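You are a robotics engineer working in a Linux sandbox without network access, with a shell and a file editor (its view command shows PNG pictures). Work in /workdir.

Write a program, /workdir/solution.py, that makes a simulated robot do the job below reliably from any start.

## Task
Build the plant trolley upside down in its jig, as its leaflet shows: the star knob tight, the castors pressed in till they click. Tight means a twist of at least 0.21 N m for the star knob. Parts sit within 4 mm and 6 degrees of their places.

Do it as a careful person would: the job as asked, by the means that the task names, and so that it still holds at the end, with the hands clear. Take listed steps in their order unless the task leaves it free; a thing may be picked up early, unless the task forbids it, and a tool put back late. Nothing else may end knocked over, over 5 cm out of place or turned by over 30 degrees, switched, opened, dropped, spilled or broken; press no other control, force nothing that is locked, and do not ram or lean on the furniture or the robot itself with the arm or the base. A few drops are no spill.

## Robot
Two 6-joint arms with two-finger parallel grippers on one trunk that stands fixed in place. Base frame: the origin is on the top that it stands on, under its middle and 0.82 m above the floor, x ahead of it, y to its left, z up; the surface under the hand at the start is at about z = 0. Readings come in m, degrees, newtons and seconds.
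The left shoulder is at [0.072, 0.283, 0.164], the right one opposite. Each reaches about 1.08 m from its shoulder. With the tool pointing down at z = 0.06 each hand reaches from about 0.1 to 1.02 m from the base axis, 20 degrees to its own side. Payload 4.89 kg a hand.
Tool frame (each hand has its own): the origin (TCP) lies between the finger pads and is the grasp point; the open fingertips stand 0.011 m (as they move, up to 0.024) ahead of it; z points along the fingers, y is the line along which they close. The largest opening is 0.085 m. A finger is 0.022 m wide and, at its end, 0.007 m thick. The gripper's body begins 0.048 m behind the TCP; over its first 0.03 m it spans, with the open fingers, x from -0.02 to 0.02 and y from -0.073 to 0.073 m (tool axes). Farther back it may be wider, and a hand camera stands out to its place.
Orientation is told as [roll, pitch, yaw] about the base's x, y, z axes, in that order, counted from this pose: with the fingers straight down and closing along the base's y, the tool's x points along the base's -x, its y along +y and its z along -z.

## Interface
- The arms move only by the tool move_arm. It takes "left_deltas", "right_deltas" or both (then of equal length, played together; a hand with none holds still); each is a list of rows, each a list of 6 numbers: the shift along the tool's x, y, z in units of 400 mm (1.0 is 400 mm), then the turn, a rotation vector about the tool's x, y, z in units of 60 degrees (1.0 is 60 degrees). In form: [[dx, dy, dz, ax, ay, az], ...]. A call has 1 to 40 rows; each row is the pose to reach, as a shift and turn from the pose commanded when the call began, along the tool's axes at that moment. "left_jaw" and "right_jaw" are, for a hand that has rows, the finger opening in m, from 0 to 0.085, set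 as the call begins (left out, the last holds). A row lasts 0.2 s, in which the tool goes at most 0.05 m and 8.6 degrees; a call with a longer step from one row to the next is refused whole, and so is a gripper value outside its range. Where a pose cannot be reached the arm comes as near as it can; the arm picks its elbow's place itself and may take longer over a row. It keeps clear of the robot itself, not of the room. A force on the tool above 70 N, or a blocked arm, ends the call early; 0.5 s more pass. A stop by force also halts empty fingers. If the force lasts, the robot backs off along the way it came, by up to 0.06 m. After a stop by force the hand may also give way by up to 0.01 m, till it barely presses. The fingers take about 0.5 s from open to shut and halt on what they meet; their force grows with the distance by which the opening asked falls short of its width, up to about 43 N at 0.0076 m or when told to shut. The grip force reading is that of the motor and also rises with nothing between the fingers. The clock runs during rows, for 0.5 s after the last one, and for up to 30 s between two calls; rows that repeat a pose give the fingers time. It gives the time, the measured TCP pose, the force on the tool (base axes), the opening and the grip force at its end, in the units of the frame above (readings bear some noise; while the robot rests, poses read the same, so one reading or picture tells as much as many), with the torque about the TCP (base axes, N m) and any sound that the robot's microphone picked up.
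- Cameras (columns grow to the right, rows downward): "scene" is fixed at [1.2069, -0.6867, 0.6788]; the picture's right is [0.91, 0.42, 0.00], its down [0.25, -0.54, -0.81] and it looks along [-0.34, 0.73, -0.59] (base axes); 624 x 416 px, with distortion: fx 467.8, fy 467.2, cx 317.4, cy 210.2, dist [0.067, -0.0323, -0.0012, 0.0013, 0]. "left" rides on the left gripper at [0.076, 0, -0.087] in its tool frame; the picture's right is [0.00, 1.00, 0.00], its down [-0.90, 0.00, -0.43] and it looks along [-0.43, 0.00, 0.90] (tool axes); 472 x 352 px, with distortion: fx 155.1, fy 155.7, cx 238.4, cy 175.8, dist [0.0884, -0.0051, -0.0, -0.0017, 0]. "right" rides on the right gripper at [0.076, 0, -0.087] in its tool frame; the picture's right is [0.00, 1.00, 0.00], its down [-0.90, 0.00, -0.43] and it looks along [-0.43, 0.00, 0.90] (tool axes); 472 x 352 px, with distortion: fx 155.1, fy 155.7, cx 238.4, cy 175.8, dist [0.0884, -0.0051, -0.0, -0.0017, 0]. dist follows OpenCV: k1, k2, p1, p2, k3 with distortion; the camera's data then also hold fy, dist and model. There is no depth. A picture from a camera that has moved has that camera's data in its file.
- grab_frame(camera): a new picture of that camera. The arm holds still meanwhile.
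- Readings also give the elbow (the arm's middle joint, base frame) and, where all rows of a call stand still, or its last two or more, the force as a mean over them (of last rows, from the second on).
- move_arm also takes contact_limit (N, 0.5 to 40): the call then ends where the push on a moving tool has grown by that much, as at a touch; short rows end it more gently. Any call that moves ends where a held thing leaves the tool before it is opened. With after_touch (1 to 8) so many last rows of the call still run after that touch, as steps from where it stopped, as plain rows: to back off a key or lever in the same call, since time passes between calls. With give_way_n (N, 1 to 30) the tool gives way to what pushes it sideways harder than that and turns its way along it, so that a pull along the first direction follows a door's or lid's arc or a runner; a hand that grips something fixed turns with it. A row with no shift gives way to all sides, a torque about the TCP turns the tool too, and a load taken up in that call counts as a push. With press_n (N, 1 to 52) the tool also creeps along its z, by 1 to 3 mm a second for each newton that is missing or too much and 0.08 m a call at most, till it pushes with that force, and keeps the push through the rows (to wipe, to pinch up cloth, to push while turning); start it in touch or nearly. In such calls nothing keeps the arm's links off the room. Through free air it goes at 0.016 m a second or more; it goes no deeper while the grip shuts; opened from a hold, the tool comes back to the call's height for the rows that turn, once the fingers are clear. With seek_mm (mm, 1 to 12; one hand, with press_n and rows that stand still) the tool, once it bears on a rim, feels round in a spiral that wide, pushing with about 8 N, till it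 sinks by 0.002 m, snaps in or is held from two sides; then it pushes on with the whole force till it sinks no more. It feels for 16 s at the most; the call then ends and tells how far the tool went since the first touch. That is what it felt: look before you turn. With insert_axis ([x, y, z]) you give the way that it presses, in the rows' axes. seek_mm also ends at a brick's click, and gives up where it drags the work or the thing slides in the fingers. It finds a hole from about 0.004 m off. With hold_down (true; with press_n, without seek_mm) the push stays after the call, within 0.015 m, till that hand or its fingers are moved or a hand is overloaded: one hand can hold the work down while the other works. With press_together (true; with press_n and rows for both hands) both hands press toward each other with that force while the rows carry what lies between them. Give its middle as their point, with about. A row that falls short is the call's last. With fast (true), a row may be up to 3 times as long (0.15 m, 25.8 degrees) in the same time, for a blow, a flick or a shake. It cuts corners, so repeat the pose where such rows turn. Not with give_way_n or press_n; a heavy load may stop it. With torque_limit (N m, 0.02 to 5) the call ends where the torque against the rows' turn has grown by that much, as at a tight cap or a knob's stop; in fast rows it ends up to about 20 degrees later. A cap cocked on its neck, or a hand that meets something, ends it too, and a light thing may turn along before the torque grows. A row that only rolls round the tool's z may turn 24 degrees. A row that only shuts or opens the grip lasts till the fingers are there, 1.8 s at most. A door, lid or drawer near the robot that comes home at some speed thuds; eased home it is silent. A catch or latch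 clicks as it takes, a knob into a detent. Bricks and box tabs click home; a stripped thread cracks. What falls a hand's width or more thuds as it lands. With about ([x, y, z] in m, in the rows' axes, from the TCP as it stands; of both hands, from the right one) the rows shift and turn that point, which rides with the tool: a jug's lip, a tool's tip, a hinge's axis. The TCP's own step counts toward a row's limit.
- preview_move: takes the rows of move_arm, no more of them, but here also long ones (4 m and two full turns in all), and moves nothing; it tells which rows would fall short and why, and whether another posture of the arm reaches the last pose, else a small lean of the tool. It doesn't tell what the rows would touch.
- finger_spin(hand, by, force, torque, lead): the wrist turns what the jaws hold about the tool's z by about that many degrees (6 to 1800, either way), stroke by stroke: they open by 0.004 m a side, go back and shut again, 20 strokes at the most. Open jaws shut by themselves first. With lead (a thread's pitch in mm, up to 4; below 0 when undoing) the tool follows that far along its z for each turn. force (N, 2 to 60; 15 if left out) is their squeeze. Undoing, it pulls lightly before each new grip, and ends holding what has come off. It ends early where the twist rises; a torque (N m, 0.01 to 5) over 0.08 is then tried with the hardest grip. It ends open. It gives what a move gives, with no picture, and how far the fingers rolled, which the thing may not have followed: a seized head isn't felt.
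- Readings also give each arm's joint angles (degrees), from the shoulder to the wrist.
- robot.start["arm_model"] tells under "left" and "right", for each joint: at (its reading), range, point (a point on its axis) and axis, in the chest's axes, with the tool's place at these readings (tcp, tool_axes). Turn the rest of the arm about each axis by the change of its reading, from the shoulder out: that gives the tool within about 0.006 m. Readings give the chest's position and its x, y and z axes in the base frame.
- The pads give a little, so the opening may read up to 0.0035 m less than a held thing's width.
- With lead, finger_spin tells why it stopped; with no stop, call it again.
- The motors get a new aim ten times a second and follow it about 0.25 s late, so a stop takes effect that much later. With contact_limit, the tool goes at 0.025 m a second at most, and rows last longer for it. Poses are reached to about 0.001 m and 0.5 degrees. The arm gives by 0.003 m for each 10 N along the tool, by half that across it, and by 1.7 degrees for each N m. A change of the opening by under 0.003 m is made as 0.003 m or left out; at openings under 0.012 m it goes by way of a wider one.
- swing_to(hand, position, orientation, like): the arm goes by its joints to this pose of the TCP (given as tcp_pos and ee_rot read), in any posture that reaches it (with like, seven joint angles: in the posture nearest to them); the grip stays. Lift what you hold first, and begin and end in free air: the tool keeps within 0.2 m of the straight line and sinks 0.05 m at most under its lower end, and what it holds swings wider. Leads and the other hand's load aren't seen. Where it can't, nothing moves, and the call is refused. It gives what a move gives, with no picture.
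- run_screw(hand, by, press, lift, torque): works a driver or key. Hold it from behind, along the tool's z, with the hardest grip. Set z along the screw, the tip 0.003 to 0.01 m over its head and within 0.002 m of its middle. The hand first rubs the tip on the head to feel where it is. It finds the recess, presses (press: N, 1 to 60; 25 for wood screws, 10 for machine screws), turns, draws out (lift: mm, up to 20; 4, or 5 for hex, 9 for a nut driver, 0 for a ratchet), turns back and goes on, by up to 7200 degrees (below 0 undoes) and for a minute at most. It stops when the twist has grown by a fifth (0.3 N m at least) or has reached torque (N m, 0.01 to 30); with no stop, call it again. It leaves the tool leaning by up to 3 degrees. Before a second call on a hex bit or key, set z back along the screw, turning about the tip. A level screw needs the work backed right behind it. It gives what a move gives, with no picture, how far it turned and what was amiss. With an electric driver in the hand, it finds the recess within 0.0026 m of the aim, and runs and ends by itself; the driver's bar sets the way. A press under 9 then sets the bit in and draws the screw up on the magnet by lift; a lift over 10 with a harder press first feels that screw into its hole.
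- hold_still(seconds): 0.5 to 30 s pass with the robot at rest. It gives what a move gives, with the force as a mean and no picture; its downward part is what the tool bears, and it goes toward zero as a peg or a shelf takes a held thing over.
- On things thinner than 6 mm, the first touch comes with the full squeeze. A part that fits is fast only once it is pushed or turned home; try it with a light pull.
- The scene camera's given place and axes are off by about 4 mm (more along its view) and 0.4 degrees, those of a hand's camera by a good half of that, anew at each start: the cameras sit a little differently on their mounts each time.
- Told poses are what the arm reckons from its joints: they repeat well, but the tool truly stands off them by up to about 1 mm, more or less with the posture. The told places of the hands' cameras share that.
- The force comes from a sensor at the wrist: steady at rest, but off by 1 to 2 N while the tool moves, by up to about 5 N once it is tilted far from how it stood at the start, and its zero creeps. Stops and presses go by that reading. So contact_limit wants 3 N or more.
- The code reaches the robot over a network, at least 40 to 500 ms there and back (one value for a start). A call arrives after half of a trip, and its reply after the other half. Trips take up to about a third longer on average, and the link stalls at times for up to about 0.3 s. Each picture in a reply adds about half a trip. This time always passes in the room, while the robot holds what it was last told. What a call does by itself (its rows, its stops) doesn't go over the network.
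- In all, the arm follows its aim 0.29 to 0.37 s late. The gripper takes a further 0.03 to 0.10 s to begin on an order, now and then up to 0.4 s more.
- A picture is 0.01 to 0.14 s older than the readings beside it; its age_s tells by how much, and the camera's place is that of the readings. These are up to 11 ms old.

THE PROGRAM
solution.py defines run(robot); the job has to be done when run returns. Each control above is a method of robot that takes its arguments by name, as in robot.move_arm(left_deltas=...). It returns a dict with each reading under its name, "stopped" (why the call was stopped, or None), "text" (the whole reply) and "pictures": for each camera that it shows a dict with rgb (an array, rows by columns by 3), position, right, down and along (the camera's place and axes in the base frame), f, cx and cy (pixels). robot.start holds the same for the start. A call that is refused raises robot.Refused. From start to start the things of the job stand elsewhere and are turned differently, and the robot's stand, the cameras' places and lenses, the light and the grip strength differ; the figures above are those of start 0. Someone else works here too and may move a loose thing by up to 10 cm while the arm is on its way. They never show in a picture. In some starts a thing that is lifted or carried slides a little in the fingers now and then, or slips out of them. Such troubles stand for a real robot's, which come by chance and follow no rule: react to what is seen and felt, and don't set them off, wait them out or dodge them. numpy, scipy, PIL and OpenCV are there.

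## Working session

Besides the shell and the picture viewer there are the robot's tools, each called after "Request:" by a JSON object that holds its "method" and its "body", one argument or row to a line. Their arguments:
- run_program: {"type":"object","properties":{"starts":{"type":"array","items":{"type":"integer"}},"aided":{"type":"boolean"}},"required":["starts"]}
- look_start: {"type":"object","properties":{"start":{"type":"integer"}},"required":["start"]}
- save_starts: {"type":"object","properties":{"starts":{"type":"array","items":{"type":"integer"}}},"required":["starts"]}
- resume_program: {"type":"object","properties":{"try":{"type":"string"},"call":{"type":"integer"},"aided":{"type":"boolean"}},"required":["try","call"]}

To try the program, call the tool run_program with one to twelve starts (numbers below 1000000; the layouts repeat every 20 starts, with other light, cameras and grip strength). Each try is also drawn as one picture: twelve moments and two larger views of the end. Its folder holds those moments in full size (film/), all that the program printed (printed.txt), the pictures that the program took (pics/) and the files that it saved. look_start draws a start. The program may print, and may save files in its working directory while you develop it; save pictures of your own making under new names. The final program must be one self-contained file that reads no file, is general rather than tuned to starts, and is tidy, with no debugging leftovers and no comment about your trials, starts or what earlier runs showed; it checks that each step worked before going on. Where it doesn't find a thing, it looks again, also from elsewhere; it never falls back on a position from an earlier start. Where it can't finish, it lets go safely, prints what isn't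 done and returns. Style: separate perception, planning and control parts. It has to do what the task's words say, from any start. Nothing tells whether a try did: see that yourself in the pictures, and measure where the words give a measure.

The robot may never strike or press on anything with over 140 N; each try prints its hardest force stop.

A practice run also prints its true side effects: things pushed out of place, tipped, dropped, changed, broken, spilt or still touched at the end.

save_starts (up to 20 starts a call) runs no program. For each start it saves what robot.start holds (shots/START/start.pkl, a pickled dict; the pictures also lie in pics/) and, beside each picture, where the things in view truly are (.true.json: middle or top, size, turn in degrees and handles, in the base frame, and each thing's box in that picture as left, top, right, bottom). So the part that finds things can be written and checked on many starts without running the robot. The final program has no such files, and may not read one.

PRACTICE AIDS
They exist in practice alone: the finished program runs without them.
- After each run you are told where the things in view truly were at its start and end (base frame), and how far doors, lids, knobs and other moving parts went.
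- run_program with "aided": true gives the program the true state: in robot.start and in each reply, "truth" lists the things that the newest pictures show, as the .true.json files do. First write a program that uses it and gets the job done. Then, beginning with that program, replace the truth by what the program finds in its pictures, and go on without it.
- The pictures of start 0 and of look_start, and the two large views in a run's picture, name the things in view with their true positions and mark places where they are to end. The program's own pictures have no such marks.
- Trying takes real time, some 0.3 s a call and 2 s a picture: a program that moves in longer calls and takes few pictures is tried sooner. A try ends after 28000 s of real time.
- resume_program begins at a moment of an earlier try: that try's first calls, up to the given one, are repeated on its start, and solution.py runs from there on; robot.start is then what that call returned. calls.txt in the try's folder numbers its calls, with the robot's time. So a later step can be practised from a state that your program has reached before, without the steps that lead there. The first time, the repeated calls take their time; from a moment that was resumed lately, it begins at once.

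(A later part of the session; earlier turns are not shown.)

```bash
cd /workdir && sed -n 420,600p src/1_perception.py && cat src/3_control.py
```

```text
            poses, scores = poses[best], scores[best]
    return poses


def distinct(poses, kind, most):
    """The first poses that are clearly turned against each other."""
    kept = []
    for pose in poses:
        alike = turned(pose, kind.turns)[:, :3, :3]
        if len(kept) < most and all(np.einsum('ijk,jk->i', alike, other[:3, :3]).max() < 2.9 for other in kept):
            kept.append(pose)
    return kept


def settled(kind, pose, world):
    """A measured pose, set right by what is under the part: level if it nearly is, and bearing on the nearest support."""
    if kind is WASHER and pose[2, 2] < 0:
        pose = pose @ frame(*2 * kind.middle, roll=180)
    if abs(pose[2, 2]) > 0.993 and kind is not CROSS_BEAM:
        pose = frame(*carried(pose, [kind.middle])[0], heading(pose), roll=180 * (pose[2, 2] < 0)) @ frame(*-kind.middle)
    cloud = carried(pose, kind.cloud)
    gaps = [cloud[:, 2] - world.ground(cloud)]
    for thing in world.near(place(pose)):
        gap = cloud[:, 2] - thing.cloud[:, 2].max()
        gaps.append(gap[(gap > -0.003) & (thing.box.distance(cloud - np.outer(gap + 0.001, UP)) < 0)])
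    least = np.concatenate(gaps).min()
    return shifted(pose, -least * UP) if least < 0.003 else pose


def find_tumbled(views, kind, point, world):
    """The part that lies near a point, any way up, as (pose, match)."""
    maps = [stuff_maps(view, kind, world) for view in views]
    things = world.near(point)
    views = [view.among(things) for view in views]
    boxes = [thing.box for thing in things if thing.kind is not CASTOR and thing.box.distance(point) < length(kind.high - kind.low)]
    centred = frame(*-kind.middle)

    def likelihood(poses):
        """Its colours count for a pose, and reaching into the ground or, unless it stands in a hole, into things against it."""
        clouds = carried(poses, kind.appearance.points[:40])
        sunk = [world.ground(clouds) - clouds[..., 2]] + [-box.distance(clouds) * (poses[:, 2, 2:3] < 0.99) for box in boxes]
        return coverage(views, maps, kind, poses) - np.clip(np.max(sunk, axis=(0, 2)) - 0.002, 0, None) / 0.02

    shift = max(0.008, (kind.high - kind.low).max() / 7)
    swarm = climb(lambda poses: likelihood(poses @ centred), frame(*point), (shift, shift, 0.008, kind.tumbles, kind.tumbles, 170), 1500)
    found = [fit(views, kind.whole, pose, (0.004, 0.004, 0.004, 10, 10, 10), pose @ inverse(centred), (4.0, 3.0, 2.0, 2.0, 1.5))
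             for pose in distinct(swarm @ centred, kind, 16)]
    scores = likelihood(np.array([pose for pose, _ in found]))
    DEBUG[:] = sorted([(item[1], score, item[0]) for item, score in zip(found, scores)], key=lambda r: -r[0] - r[1])
    best = (scores + [match for _, match in found]).argmax()
    return settled(kind, found[best][0], world), found[best][1] * (scores[best] > 0.1)


DEBUG = []


def between_pads(tool):
    """A frame between the finger pads, with y across them and z along them as steeply down as can be."""
    return tool @ frame(z=0.015, pitch=np.degrees(np.arctan2(-tool[2, 0], -tool[2, 2])))


def find_gripped(view, tool, load):
    """How a part lies in the fingers that closed on it where it rested, and how well the picture bears that out."""
    kind, pivot, taken = load.part.kind, between_pads(tool), tool @ load.hold
    spread = (0.001, 0.002, 0.0002, 0.2, 0.3, 8.0 if kind is KNOB else 0.3)
    found = [(*fit([view], kind.edges(taken), shifted(taken, aside * pivot[:3, 0]), spread, pivot, (4.0, 3.0, 2.0, 1.5)), aside)
             for aside in (0, -0.0025, 0.0025)]
    pose, match, _ = max(found, key=lambda item: item[1] - 20 * abs(item[2]))
    DEBUG[:] = [(match, pose)]
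    return (inverse(tool) @ pose, match) if match > LEAST_MATCH else (load.hold, 0.0)


def find_held(view, tool, load):
    """How a carried part lies in the fingers: as before or, if the picture tells so, slid and tipped between the pads."""
    hold = load.hold if load.match else find_gripped(view, tool, load)[0]
    kind, pivot, taken = load.part.kind, between_pads(tool), tool @ hold
    edges = kind.edges(taken)
    pose, match = fit([view], edges, taken, (0.00005, 0.001, 0.00005, 0.1, 0.1, 0.1), pivot, (3.0, 2.0, 1.5))
    taken = pose if match > LEAST_MATCH else taken
    found = [(max(match, 0.35) + 0.17, taken)]
    if match < max(load.match, 0.7) - 0.12:
        for slide, tip in itertools.product(np.arange(-0.004 * bool(load.doubts), 0.027, 0.003), (0, -6, 6, -14, 14, -25, 25, -38, 38)):
            guess = pivot @ frame(z=slide, pitch=tip) @ inverse(pivot) @ taken
            if Part(kind, guess).box.distance(place(tool @ frame(z=0.02))) < 0.004:
                pose, match = fit([view], edges, guess, (0.0004, 0.0005, 0.002, 0.2, 1 + abs(tip) / 4, 0.3), pivot)
                found.append((match - np.interp(tilt(inverse(taken) @ pose), (0, 8, 40), (0, 0.1, 0.18)), pose))
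    DEBUG[:] = found
    return inverse(tool) @ max(found, key=lambda item: item[0])[1]


def find_beams(views, world):
    """Beams that lie flat, known by their pairs of holes, as (pose, match)."""
    holes = []
    for view in views:
        for spot in likely_spots(view, world.board, HOLE.patches[0], HOLE.stands, 16):
            pose, match = fit([view], HOLE, sweep(view, HOLE, frame(*spot), 0.004), LEVEL_SPREAD)
            if match > LEAST_MATCH and all(length(place(pose) - hole) > 0.01 for hole in holes):
                holes.append(place(pose))
    guesses = [frame(*(a + b) / 2, yaw=np.degrees(np.arctan2(*(b - a)[1::-1])))
               for a, b in itertools.combinations(holes, 2) if abs(length(a - b) - 2 * HOLE_PITCH) < 0.012]
    return [max((fit([view], STUDDED_BEAM, guess, LEVEL_SPREAD) for view in views
                 if view.shows(carried(guess, circle(HOLE_PITCH, count=2))).any()), key=lambda found: found[1])
            for guess in guesses]


def find_parts(views, kind, world):
    """All upright parts of a kind that the pictures agree on, as (pose, match), the best first."""
    if kind is CROSS_BEAM:
        return sorted((item for item in find_beams(views, world) if item[1] > SURE_MATCH), key=lambda item: -item[1])
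    found = []
    for view, patch in itertools.product(views, kind.patches):
        for spot in likely_spots(view, world.board, patch, kind.stands + patch[2], 12):
            if any(match > 0.85 and Part(kind, pose).box.distance(spot) < 0 for pose, match in found):
                continue
            pose, match = recognise(view, kind, frame(*spot[:2], world.floor + kind.stands), 0.3 * patch[1])
            if match > LEAST_MATCH and view.shows_well(kind, pose):
                matches = [match] + [fit([other], kind, sweep(other, kind, pose, 0.003), LEVEL_SPREAD)[1]
                                     for other in views if other is not view and other.shows_well(kind, pose)]
                found.append((pose, sum(matches) / (len(matches) + 0.15)))
    return sorted((item for item in found if item[1] > LEAST_MATCH), key=lambda item: -item[1])


def find_marks(views, world):
    """Round holes at the heights where the kit has them, as (kind, pose)."""
    marks = []
    for kind, view in itertools.product((SOCKET, GUARD, HOLE), views):
        patch = kind.patches[0]
        for spot in likely_spots(view, world.board, patch, kind.stands + patch[2], 10):
            if all(length(spot - place(pose)) > 0.025 for _, pose in marks):
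                pose, match = recognise(view, kind, frame(*spot[:2], world.floor + kind.stands), 0.3 * patch[1])
                if match > 0.85 and view.shows_well(kind, pose):
                    marks.append((SOCKET if kind is SOCKET else HOLE, pose))
    return marks


def calibrate(views, marks):
    """How a hand's camera truly sits on its mount, from round marks that it saw from several sides."""
    mount = np.zeros(6)
    spread = np.r_[[0.003] * 3, [np.radians(0.25)] * 3]
    points = np.array([place(pose) for _, pose in marks])
    for radius in (0.008, 0.002):
        sightings = []
        for view, (number, (kind, _)) in itertools.product(views, enumerate(marks)):
            view.remount(mount)
            guess = frame(*points[number])
            around = carried(guess, circle(0.02, count=8))
            if view.shows(around).all() and unit(place(view.pose) - points[number])[2] > 0.7:
                pose, match = fit([view], kind, sweep(view, kind, guess, radius), LEVEL_SPREAD)
                if match > 0.65:
                    sightings.append((view, number, view.project(place(pose))))

        def misses(values):
            moved = points + np.c_[values[6:].reshape(-1, 2), np.zeros(len(points))] * 0.01
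            errors = [values]
            for view, number, pixel in sightings:
                view.remount(values[:6] * spread)
                errors.append((view.project(moved[number]) - pixel) / 0.3)
            return np.concatenate(errors)

        solved = least_squares(misses, np.r_[mount / spread, np.zeros(2 * len(points))], loss='soft_l1', f_scale=1.5)
        mount = solved.x[:6] * spread
        points[:, :2] += solved.x[6:].reshape(-1, 2) * 0.01
    for view in views:
        view.remount(mount)
    return mount, len(sightings), float(np.median(np.abs(solved.fun[len(solved.x):])) * 0.3 if sightings else np.inf)


# ======================================================================================
# Control
# ======================================================================================

class Setback(Exception):
    """A step went wrong in a way that another attempt may mend."""


class Stuck(Exception):
    """The job can't go on."""


class Hand:
    """One arm: keeps track of its commanded pose and offers guarded moves."""

    ROW_UNITS = np.r_[[0.4] * 3, [np.radians(60)] * 3]

    def __init__(self, robot, side):
        self.robot, self.side = robot, side
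        self.load, self.clicks = None, 0
        self.read(robot.start)
        self.aim = self.pose.copy()

    def read(self, reply):
        roll, pitch, yaw = reply[f'{self.side}_ee_rot']
        self.pose = frame(*reply[f'{self.side}_tcp_pos'], yaw, pitch, roll) @ FINGERS_DOWN
        self.force = np.array(reply[f'{self.side}_ft_force'])
        self.opening = reply[f'{self.side}_width']
        self.stopped = reply.get('stopped') or ''
        heard = ' '.join(line for line in reply.get('text', '').splitlines() if line.startswith('heard'))
        self.clicks += 'snap' in heard or 'click' in heard

    @property
    def height(self):
        return place(self.pose)[2]

    def command(self, poses, jaw=None, **options):
        """Plays rows through these poses. Tells whether they ran to their end."""
        rows = [(twist_between(self.aim, pose) / self.ROW_UNITS).tolist() for pose in poses]
        if jaw is not None:
            options[f'{self.side}_jaw'] = float(np.clip(jaw, 0, FULL_OPENING))
        self.read(self.robot.move_arm(**{f'{self.side}_deltas': rows}, **options))
        if 'line' in self.stopped:
            way = unit(place(poses[-1]) - place(self.aim))
            self.aim = shifted(self.aim, way * ((place(self.pose) - place(self.aim)) @ way))
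        elif self.stopped or 'press_n' in options:
            self.aim = self.pose.copy()
        else:
            self.aim = poses[-1].copy()
        if self.load and self.opening < self.load.width / 2:
            raise Setback(f'the {self.unload().kind.name} slipped out')
        return not self.stopped

    def unload(self):
        """Takes note that the load is no longer held, and that nothing is known yet of where it ends up."""
        part = self.load.part
        part.pose, part.lost, self.load = self.pose @ self.load.hold, True, None
        return part

    def travel(self, poses, jaw=None):
        """Follows a path through free air."""
        for first in range(0, len(poses), 20):
            if not self.command(poses[first:first + 20], jaw if first == 0 else None):
                raise Setback(f'the {self.side} hand was stopped on its way')
        miss = twist_between(self.aim, self.pose)
        if length(miss[:3]) > 0.006 or length(miss[3:]) > 0.05:
            self.aim = self.pose.copy()
            raise Setback(f'the {self.side} hand fell short')
        self.aim = twisted(self.aim, 0.3 * miss)

    def line(self, goal, step):
        twist = twist_between(self.aim, goal)
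        count = int(np.ceil(max(length(twist[:3]) / step, np.degrees(length(twist[3:])) / 5, 1e-6)))
        return np.array([twisted(self.aim, twist * (index + 1) / count) for index in range(count)])

    def glide(self, goal, step=0.02, jaw=None):
        """A short straight move through free air."""
        self.travel(self.line(goal, step), jaw)

    def creep(self, shift, limit=5.0):
        """A slow straight move that ends at a touch. Tells whether it touched."""
        return not self.command(self.line(shifted(self.aim, shift), 0.004), contact_limit=limit)

    def seek(self, reach):
        """Feels round on a rim for the way down."""
        self.command([self.aim] * 2, press_n=8, seek_mm=reach, insert_axis=(-self.aim[2, :3]).tolist())

    def lower(self, height, slack, reach):
        """Goes down to a height, feeling for the way in where it stops short. Tells whether it came within some slack."""
        for wider in (0, 0, 3):
            for move in (lambda: self.creep((height - 0.003 - self.height) * UP), lambda: self.seek(reach + wider)):
                move()
                if self.clicks or self.height < height + slack:
                    return True
        return False

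    def wipe(self, shift):
        """Slides the fingertips along, bearing down lightly."""
        self.command(self.line(shifted(self.aim, shift), 0.004), press_n=4, insert_axis=(-self.aim[2, :3]).tolist())

    def set_fingers(self, opening):
        self.command([self.aim] * 2, opening)

    def grasp(self, width):
        """Shuts the fingers softly, then hard. Tells whether they hold something of that width."""
        shut = self.command([self.aim] * 2, width - 0.002) and self.command([self.aim] * 2, 0.0)
        return shut and abs(self.opening - width) < 0.004

    def relax(self):
        """Takes the push off whatever the hand bears on."""
        if length(place(self.pose) - place(self.aim)) > 0.0012:
            self.command(self.line(shifted(self.aim, place(self.pose) - place(self.aim)), 0.006))

    def press(self, most):
        """Pushes straight down in small steps till something clicks. Tells whether it did."""
        rest, start = self.force.copy(), self.height
        for _ in range(20):
            push = self.force - rest
            if self.clicks or push[2] > most or start - self.height > 0.008:
                break
            self.command([shifted(self.aim, np.r_[np.clip(push[:2] / 5000, -0.0015, 0.0015), -0.003])])
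        return self.clicks > 0

    def screw(self, torque, lead):
        """Turns what is between the fingers till it is tight. Tells whether it became so."""
        for _ in range(6):
            self.read(self.robot.finger_spin(hand=self.side, by=1800, force=20, torque=torque, lead=lead))
            self.aim = self.pose.copy()
            if self.stopped:
                break
        return 'torque' in self.stopped

    def picture(self):
        return self.robot.grab_frame(camera=self.side)['pictures'][self.side]


class Station:
    """Both hands at the bench: takes each about while the other is out of its way, and lets them look."""

    def __init__(self, hands, planner):
        self.hands, self.planner, self.world = hands, planner, planner.world
        self.mounts = {side: np.zeros(6) for side in SIDES}
        self.parked = set()

    def go(self, hand, goal, opening=None):
        for other in self.hands.values():
            if other is not hand:
                self.park(other)
        self.parked.discard(hand)
        hand.travel(self.planner.route(hand.side, hand.aim, goal, max(hand.opening, opening or 0.0), hand.load), opening)

    def park(self, hand):
        if hand not in self.parked:
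            hand.travel(self.planner.route(hand.side, hand.aim, self.planner.park(hand.side), hand.opening, hand.load))
            self.parked.add(hand)

    def look(self, hand):
        view = View.of_hand(hand.picture(), hand.pose, hand.opening, self.mounts[hand.side], hand.side)
        view.balance(self.world.board)
        return view

    def views_of(self, point, yaws, offset, sides=SIDES):
        """Pictures of a point from several sides, by the hand that gets there best."""
        options = {side: self.planner.viewpoints(side, point, yaws, offset) for side in sides}
        hand, views = self.hands[min(sides, key=lambda side: options[side][1])], []
        for pose in options[hand.side][0]:
            try:
                self.go(hand, pose, FULL_OPENING)
            except Setback as setback:
                print(f'Looking from where the hand is: {setback}.')
            views.append(self.look(hand))
        return views
```

```bash
cd /workdir && cat src/2_planning.py
```

```text
# ======================================================================================
# Planning
# ======================================================================================

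SIDES = ('left', 'right')
LEANS = (0, 4, 8, 12, 16, 20, 23, 25, 27, 30, 33)
ROW_SHIFT, ROW_TURN = 0.04, 8.0
FINGER_PLAY = 0.014             # how much wider than a part the fingers open
LINK_HEIGHT = 0.06              # that the arm keeps over the table
MOVE_COST = 4.0                 # of setting a part down on its way, in units of strain
EASY_COST = 25.0                # under which a plan is taken without seeking a longer one


class ArmModel:
    """The links of one arm, for telling whether it reaches a pose and where they lie then."""

    def __init__(self, start, side):
        model = start['arm_model'][side]
        chest = np.array(start['chest axes'])
        points = np.array(model['point']) @ chest + start['chest position']
        axes = np.array(model['axis']) @ chest
        self.base = points[0]
        self.upper, self.fore = (length(np.cross(points[b] - points[a], axes[1])) for a, b in ((1, 3), (3, 4)))
        self.offset = (points[5] - points[0]) @ axes[1]
        self.wrist = abs((points[6] - points[5]) @ axes[5])
        self.tool = abs((np.array(model['tcp']) - model['point'][5]) @ model['axis'][6])
        widest = np.radians(model['range'][3][1])
        self.span = np.sqrt(self.upper ** 2 + self.fore ** 2 - 2 * self.upper * self.fore * np.cos(widest))
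        self.most_roll = model['range'][6][1]

    def solve(self, poses):
        """For each pose: reach to spare, bearing, wrist roll, and spheres (x, y, z, radius) around the links."""
        along = poses[:, :3, 2]
        hub = place(poses) - self.tool * along
        out = hub - self.base
        bearing = np.arctan2(out[:, 1], out[:, 0]) - np.arcsin(np.clip(self.offset / length(out[:, :2], axis=1), -1, 1))
        ahead = np.c_[np.cos(bearing), np.sin(bearing), np.zeros(len(poses))]
        across = np.cross(UP, ahead)
        neck = unit(np.cross(along, across))
        knuckle = hub - self.wrist * neck
        wrist = knuckle - self.offset * across
        stretch = length(wrist - self.base, axis=1)
        rise = np.arcsin((wrist - self.base)[:, 2] / stretch) + np.arccos(np.clip(
            (self.upper ** 2 + stretch ** 2 - self.fore ** 2) / (2 * self.upper * stretch), -1, 1))
        elbow = self.base + self.upper * (np.cos(rise)[:, None] * ahead + np.sin(rise)[:, None] * UP)
        front = -poses[:, :3, 0]
        roll = np.degrees(np.arctan2((np.cross(front, neck) * along).sum(axis=1), (front * neck).sum(axis=1)))
        inward = np.sign(self.offset) * across
        links = [(elbow + 0.02 * inward, elbow + 0.14 * inward, 0.058, 4),
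                 (elbow + 0.007 * inward, wrist + 0.007 * inward, 0.039, 18),
                 (wrist, knuckle, 0.041, 6), (knuckle, hub, 0.041, 4), (hub, hub + 0.084 * along, 0.04, 4)]
        spheres = [np.c_[a + (b - a) * share, np.full(len(poses), radius)]
                   for a, b, radius, count in links for share in np.linspace(0, 1, count)]
        return self.span - stretch, np.degrees(bearing), roll, np.stack(spheres, axis=1)


def gripper_spheres(opening):
    """Spheres (x, y, z, radius) round the gripper, its fingertips as far out as when they close on something."""
    tip, gap = fingertip_reach(opening - FINGER_PLAY), opening / 2
    finger = [(x, gap + y, tip, 0.0) for x in (-PAD_WIDTH / 2, PAD_WIDTH / 2) for y in (0.0, 0.007)]
    finger += [(0.0, gap + 0.0035, tip - 0.0035, 0.0035)] + [(x, gap + 0.008, tip - 0.018, 0.008) for x in (-0.004, 0.004)]
    finger += [(0.0, gap + 0.015, tip - 0.038, 0.015), (0.0, 0.053, -0.063, 0.02)]
    body = [(0, 0, -0.085, 0.04), (0, 0, -0.125, 0.04), (*place(CAMERA_IN_TOOL), 0.025)]
    return np.vstack([finger, np.array(finger) * (1, -1, 1, 1), body])


def load_spheres(load):
    kind = load.part.kind
    points = cuboid(kind.low, kind.high, ((kind.high - kind.low) / 0.02).astype(int) + 2)
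    return np.c_[carried(load.hold, points), np.zeros(len(points))]


def leaning(yaw, lean=0.0, towards=0.0):
    """A tool pose at the origin, the fingers leaning out of the vertical towards a heading."""
    return frame(yaw=towards, pitch=-lean) @ frame(yaw=yaw - towards) @ FINGERS_DOWN


def look_pose(work):
    """The pose from which the hand's camera shows the spot where the fingers are to work."""
    look = work @ frame(x=-0.04, z=-0.07)
    look[..., 2, 3] = np.maximum(look[..., 2, 3], work[..., 2, 3] + 0.045)
    return look


def way_out(tool, part, width):
    """The shift that takes open fingers clear of a part: upwards, but along the faces of the pads."""
    way = unit(UP - tool[2, 1] * tool[:3, 1])
    lowest = (carried(tool, gripper_spheres(width + FINGER_PLAY)[:4, :3]) @ way).min()
    return way * ((part.cloud @ way).max() - lowest + 0.01)


@dataclass
class Grip:
    """A tool pose in a part's axes. With a plain one, from above and across its y, the part can be fitted."""
    pose: np.ndarray
    width: float
    cost: float
    plain: bool


@functools.cache
def plain_grips(kind):
    grips, deepest = [], max(depth for _, depth in kind.grasps)
    for (spot, depth), lean, way, yaw in itertools.product(kind.grasps, LEANS, (1, -1), (0, 180)):
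        if lean or way > 0:
            slope = np.radians(lean)
            aside = max(PAD_WIDTH / 2 - kind.bite / max(np.tan(slope), 1e-6), 0.0) * np.cos(slope)
            tip = frame(spot + way * aside, kind.middle[1], PAD_WIDTH / 2 * np.sin(slope) - depth)
            grips.append(Grip(tip @ leaning(yaw, way * lean) @ frame(z=-fingertip_reach(kind.width)), kind.width,
                              600 * (deepest - depth), plain=kind is not KNOB or not lean))
    return grips


@functools.cache
def pinch_grips(kind):
    """Grips from all round each of a kind's pinches, where no wider bit of the part comes between the pads."""
    grips, points = [], surface_points(kind.pieces)[0]
    holds = ((0.0, 0.011, 1.0), (0.0, 0.006, 1.5), (0.0, 0.003, 3.0), (0.006, 0.004, 3.0), (-0.006, 0.004, 3.0))
    for (pinch, width), pitch, yaw, (aside, past, cost) in itertools.product(kind.pinches, ROUND, (0, 180), holds):
        tip = pinch @ frame(pitch=pitch) @ frame(x=aside, z=past, yaw=yaw)
        x, y, z = carried(inverse(tip), points).T
        covered = (np.abs(x) < PAD_WIDTH / 2 + 0.0015) & (z < 0.0015)
        if np.abs(y[covered]).max() < width / 2 + 0.0008 and z[covered].min() > -0.06:
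            grips.append(Grip(tip @ frame(z=-fingertip_reach(width)), width, cost, plain=False))
    return grips


@dataclass
class Transfer:
    """One hand's way to take a part, turned about its z, and to put it somewhere."""
    cost: float
    side: str
    part: Part
    turn: float
    grip: Grip
    target: Seat

    @property
    def pick(self):
        return self.part.pose @ frame(yaw=self.turn) @ self.grip.pose


class Planner:
    def __init__(self, start, world):
        self.arms = {side: ArmModel(start, side) for side in SIDES}
        self.world = world

    def margins(self, side, poses, opening, without=None, load=None):
        """For each pose, what is to spare: reach, wrist roll, room for the links and room for the hand."""
        arm = self.arms[side]
        reach, _, roll, links = arm.solve(poses)
        link_room = (np.minimum(self.world.leaflet.box.distance(links[..., :3]), links[..., 2] - LINK_HEIGHT) - links[..., 3]).min(axis=1)
        spheres = np.vstack([gripper_spheres(opening)] + ([load_spheres(load)] if load else []))
        centres = carried(poses, spheres[:, :3])
        hand_room = (centres[..., 2] - self.world.ground(centres) - spheres[:, 3]).min(axis=1)
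        for box in [thing.box for thing in self.world.things(without)]:
            near = (box.distance(place(poses)) < 0.2) & (reach > -0.01)
            hand_room[near] = np.minimum(hand_room[near], (box.distance(centres[near]) - spheres[:, 3]).min(axis=1))
        return reach, arm.most_roll - np.abs(roll), link_room, hand_room

    def strain(self, side, poses, opening, without=None):
        """How ill each pose suits the arm; infinite where it can't be taken."""
        reach, roll, link_room, hand_room = self.margins(side, poses, opening, without)
        possible = (reach > 0.002) & (roll > 2) & (link_room > -0.015) & (hand_room > 0)
        tight = sum(weight * np.exp(-np.maximum(margin, -0.02) / scale) for margin, weight, scale in (
            (reach, 3, 0.006), (roll, 3, 3.0), (link_room, 10, 0.011), (hand_room, 2, 0.003)))
        lean = np.degrees(np.arccos(np.clip(-poses[:, 2, 2], -1, 1)))
        return np.where(possible, tight + lean / 20 + 4 * np.maximum(-poses[:, 2, 0], 0) + 4 * np.abs(poses[:, 2, 1]), np.inf)

    def work_strain(self, side, part, poses, grips, leeway=0.001, most_slant=0.22):
        """The same for holding a part at each pose by each grip, where the fingers may stop short by some leeway."""
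        tools = poses[:, None] @ np.array([grip.pose for grip in grips])
        upward = tools[..., 2, :3]
        fair = (upward[..., 2] < -0.47) & (upward[..., 0] > -0.67) & (np.abs(upward[..., 1]) < most_slant)
        strains = np.full(fair.shape, np.inf)
        widths = np.array([grip.width for grip in grips])
        for width in np.unique(widths):
            chosen = fair & (widths == width)
            work = tools[chosen]
            strain = np.zeros(len(work))
            for weight, stage in ((1.0, shifted(work, leeway * UP)), (0.3, shifted(work, (part.kind.travel + 0.012) * UP)), (0.3, look_pose(work))):
                left = np.isfinite(strain)
                if left.any():
                    strain[left] += weight * self.strain(side, stage[left], width + FINGER_PLAY, part)
            strains[chosen] = strain
        return strains

    def put_strain(self, side, part, seat, grips):
        """For each of a seat's turns and each grip, the strain of putting a part there."""
        strains = self.work_strain(side, part, turned(seat.pose, seat.turns), grips, 0.004 if seat.final else 0.001)
        return np.where([grip.plain or not seat.final for grip in grips], strains, np.inf)

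    def pick_strain(self, side, part, grips):
        """For each of a part's turns and each grip, the strain of taking it, which is more where that failed before."""
        poses = turned(part.pose, part.kind.turns)
        strains = self.work_strain(side, part, poses, grips, most_slant=0.6) + [grip.cost for grip in grips]
        tools = poses[:, None] @ np.array([grip.pose for grip in grips])
        for failed in part.failed:
            strains += 8 * np.exp(5 * (np.abs(tools[..., :3, 1] @ failed[:3, 1]) + tools[..., :3, 2] @ failed[:3, 2] - 2))
        return strains

    def free_spots(self, without, room, apart):
        """Points on the board with nothing within some room, the freest first and some way apart."""
        steps = [np.arange(room - half, half - room + 1e-6, 0.025) for half in BOARD.high[:2]]
        spots = carried(self.world.board.pose, list(itertools.product(*steps, [0.0])))
        gaps = np.min([thing.box.distance(spots + 0.01 * UP) for thing in self.world.things(without)], axis=0)
        chosen = []
        for index in np.argsort(-gaps)[:np.count_nonzero(gaps > room)]:
            if all(length(spots[index] - spot) > apart for spot in chosen):
                chosen.append(spots[index])
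        return chosen

    def stops(self, part, rests, apart):
        """Where a part may be left on its way: on free spots of the board, a castor also in an empty socket."""
        kind, board, stops = part.kind, self.world.board, []
        for (roll, pitch), spot in itertools.product(rests, self.free_spots(part, 0.05, apart)):
            rest = frame(roll=roll, pitch=pitch)
            rest = shifted(rest, -carried(rest, [kind.middle])[0] * (1, 1, 0) - UP * carried(rest, kind.cloud)[:, 2].min())
            span = 360 if (roll + pitch) % 180 else 360 // len(kind.turns)
            stops += [Seat(kind, board, inverse(board.pose) @ frame(*spot, yaw) @ rest, final=False) for yaw in range(0, span, 30)]
        for socket in self.world.all(SOCKET) if kind is CASTOR else ():
            if socket.fitted and all(length(place(other.pose) - place(socket.pose)) > 0.01 for other in self.world.all(CASTOR) if other is not part):
                stops += [Seat(kind, socket, frame(yaw=yaw), final=False) for yaw in range(0, 360, 30)]
        return stops

    def onward(self, part, seat, stops, grips):
        """For the seat and each stop: the least cost of getting a part that is left there into the seat."""
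        costs = np.array([grip.cost for grip in grips])
        strains = np.array([[self.put_strain(side, part, target, grips).min(axis=0) for side in SIDES] for target in [seat] + stops])
        left = np.r_[0.0, np.full(len(stops), np.inf)]
        for _ in range(6):
            in_hand = (strains + left[:, None, None]).min(axis=0)
            left[1:] = MOVE_COST + (strains[1:] + costs + in_hand).min(axis=(1, 2))
        return left, strains + left[:, None, None]

    def choices(self, part):
        """Ever wider choices of stops and grips: none, upright for changing hands, and lying for turning it over."""
        kind = part.kind
        yield [], plain_grips(kind)
        yield self.stops(part, [rest for rest in kind.rests if not any(rest)], 0.03), plain_grips(kind)
        yield self.stops(part, kind.rests, 0.09), plain_grips(kind) + pinch_grips(kind)

    def transfer(self, parts, seat):
        """The first move of the easiest way to bring one of the parts into a seat, or None."""
        options = []
        for stops, grips in self.choices(parts[0]):
            targets = [seat] + stops
            left, totals = self.onward(parts[0], seat, stops, grips)
            for part, (number, side) in itertools.product(parts, enumerate(SIDES)):
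                picks = self.pick_strain(side, part, grips)
                index = (picks.min(axis=0) + totals[:, number].min(axis=0)).argmin()
                grip, stop = grips[index], totals[:, number, index].argmin()
                cost, turn, target_turn = self.least_roll(side, part, targets[stop], grip, picks[:, index])
                options.append(Transfer(cost + left[stop], side, part, turn, grip, targets[stop].turned(target_turn)))
            if min(option.cost for option in options) < EASY_COST:
                break
        return min((option for option in options if np.isfinite(option.cost)), key=lambda option: option.cost, default=None)

    def least_roll(self, side, part, target, grip, picks):
        """The cost and the turns at both ends of a move, taking those that roll the wrist least."""
        first, second = (self.arms[side].solve(turned(pose, turns) @ grip.pose)[2]
                         for pose, turns in ((part.pose, part.kind.turns), (target.pose, target.turns)))
        costs = (picks + np.abs(first) / 600)[:, None] + self.put_strain(side, part, target, [grip]).T + np.abs(first[:, None] - second) / 300
        pick, put = np.unravel_index(costs.argmin(), costs.shape)
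        return costs.min(), part.kind.turns[pick], target.turns[put]

    def target(self, side, load, seat):
        """Where to put a part as it lies in the fingers now, or None."""
        part, options = load.part, []
        grip = Grip(inverse(load.hold), load.width, 0.0, plain=load.doubts < 2)
        for stops, grips in self.choices(part):
            for target, left in zip([seat] + stops, self.onward(part, seat, stops, grips)[0]):
                costs = self.put_strain(side, part, target, [grip])[:, 0] + left
                options.append((costs.min(), target.turned(target.turns[costs.argmin()])))
            cost, target = min(options, key=lambda option: option[0])
            if cost < EASY_COST:
                break
        return target if np.isfinite(cost) and load.doubts < 4 else None

    def drag(self, part):
        """How shut fingers can draw a part towards free room: the side, the tool's pose on its top and the shift; or None."""
        cloud, boxes = part.cloud, [thing.box for thing in self.world.near(part.middle, part)]
        top = cloud[cloud[:, 2] > cloud[:, 2].max() - 0.002].mean(axis=0)
        inward = unit((place(self.world.board.pose) - top) * (1, 1, 0))
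        shift = max(circle(0.03, count=16), key=lambda way: 0.1 * way @ inward + sum(
            min([box.distance(cloud + share * way).min() for box in boxes] + [0.03]) for share in (0.2, 0.6, 1.0)))
        options = []
        for side in SIDES:
            poses = self.fan(side, top, ROUND) @ frame(z=-fingertip_reach(0.0))
            strains = sum(self.strain(side, shifted(poses, way), 0.0, part) for way in (0.002 * UP, shift + 0.002 * UP, 0.03 * UP))
            options.append((strains.min(), side, poses[strains.argmin()]))
        strain, side, pose = min(options, key=lambda option: option[0])
        return (side, pose, shift) if np.isfinite(strain) else None

    def fan(self, side, point, yaws):
        """Tool poses at a point, with the fingers leaning more and more away from the shoulder."""
        bearing = np.degrees(np.arctan2(*(point - self.arms[side].base)[1::-1]))
        return np.array([frame(*point) @ leaning(heading(self.world.board.pose) + yaw, lean, bearing) for yaw in yaws for lean in LEANS])

    def viewpoints(self, side, point, yaws, offset):
        """For each yaw that allows one, the easiest pose at some offset from a point; and what they cost together."""
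        poses, cost = [], 0.0
        for yaw in yaws:
            fan = np.concatenate([self.fan(side, point, [yaw]) @ frame(*offset) @ frame(z=-back) for back in (0, 0.03)])
            strains = self.strain(side, fan, FULL_OPENING) + np.repeat((0, 2), len(LEANS))
            cost += min(strains.min(), 30)
            poses += [fan[strains.argmin()]] if np.isfinite(strains.min()) else []
        return poses, cost

    def park(self, side):
        """A pose over the board's end, out of the other hand's way."""
        corner = (BOARD.low[0] + 0.06, np.sign(self.arms[side].base[1]) * (BOARD.high[1] - 0.04), 0.19)
        return frame(*carried(self.world.board.pose, [corner])[0]) @ FINGERS_DOWN

    def between(self, side, start, goal):
        """Poses along the straight way to a goal, turning the way round that the wrist allows."""
        ends = np.array([start, goal])
        _, bearing, roll, _ = self.arms[side].solve(ends)
        axis = np.cross(-UP, ends[:, :3, 2])
        leans = unit(axis) * np.arcsin(np.clip(length(axis, axis=1, keepdims=True), 0, 1))
        upright = Rotation.from_rotvec(-leans).as_matrix() @ ends[:, :3, :3] @ FINGERS_DOWN[:3, :3]
        yaws = bearing + roll + wrapped(np.array([heading(turn) for turn in upright]) - bearing - roll)
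        turn = np.hypot(yaws[1] - yaws[0], 0.0) + np.degrees(length(leans[1] - leans[0]))
        count = int(np.ceil(max(length(place(goal) - place(start)) / ROW_SHIFT, turn / ROW_TURN, 1e-6)))
        shares = np.arange(1, count + 1)[:, None] / count
        poses = np.array([frame(yaw=yaw) @ FINGERS_DOWN for yaw in yaws[0] + (yaws[1] - yaws[0]) * shares[:, 0]])
        poses[:, :3, :3] = Rotation.from_rotvec(leans[0] + (leans[1] - leans[0]) * shares).as_matrix() @ poses[:, :3, :3]
        return shifted(poses, place(start) + (place(goal) - place(start)) * shares)

    def route(self, side, start, goal, opening, load=None):
        """Poses that lead to a goal, passing as low as leaves room all round."""
        without = load.part if load else None
        at_ends = [margin.min() for margin in self.margins(side, np.array([start, goal]), opening, without, load)]
        wanted = np.minimum((0.004, 1.0, 0.03, 0.02), np.array(at_ends) - 0.001)
        best, choice = np.inf, None
        for height, along_tool in itertools.product(np.arange(min(start[2, 3], goal[2, 3]), 0.45, 0.02), (True, False)):
            corners = [start]
            for end in (start, goal):
                way = end[:3, 2] / end[2, 2] if along_tool else UP
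                corners += [shifted(end, (height - end[2, 3]) * way)] if end[2, 3] < height - 0.005 else []
            legs = [self.between(side, a, b) for a, b in zip(corners, corners[1:] + [goal])]
            poses = np.concatenate([np.concatenate([leg, leg[-1:]]) for leg in legs])[:-1]
            fine = np.concatenate([poses, shifted(poses, (place(np.concatenate([[start], poses[:-1]])) - place(poses)) / 2)])
            least = np.array([margin.min() for margin in self.margins(side, fine, opening, without, load)])
            lack = np.maximum(wanted - least, 0) @ (3.0, 0.001, 1.0, 2.0)
            if lack < best - 0.001:
                best, choice = lack, poses
            if best < 0.001:
                break
        return choice
```

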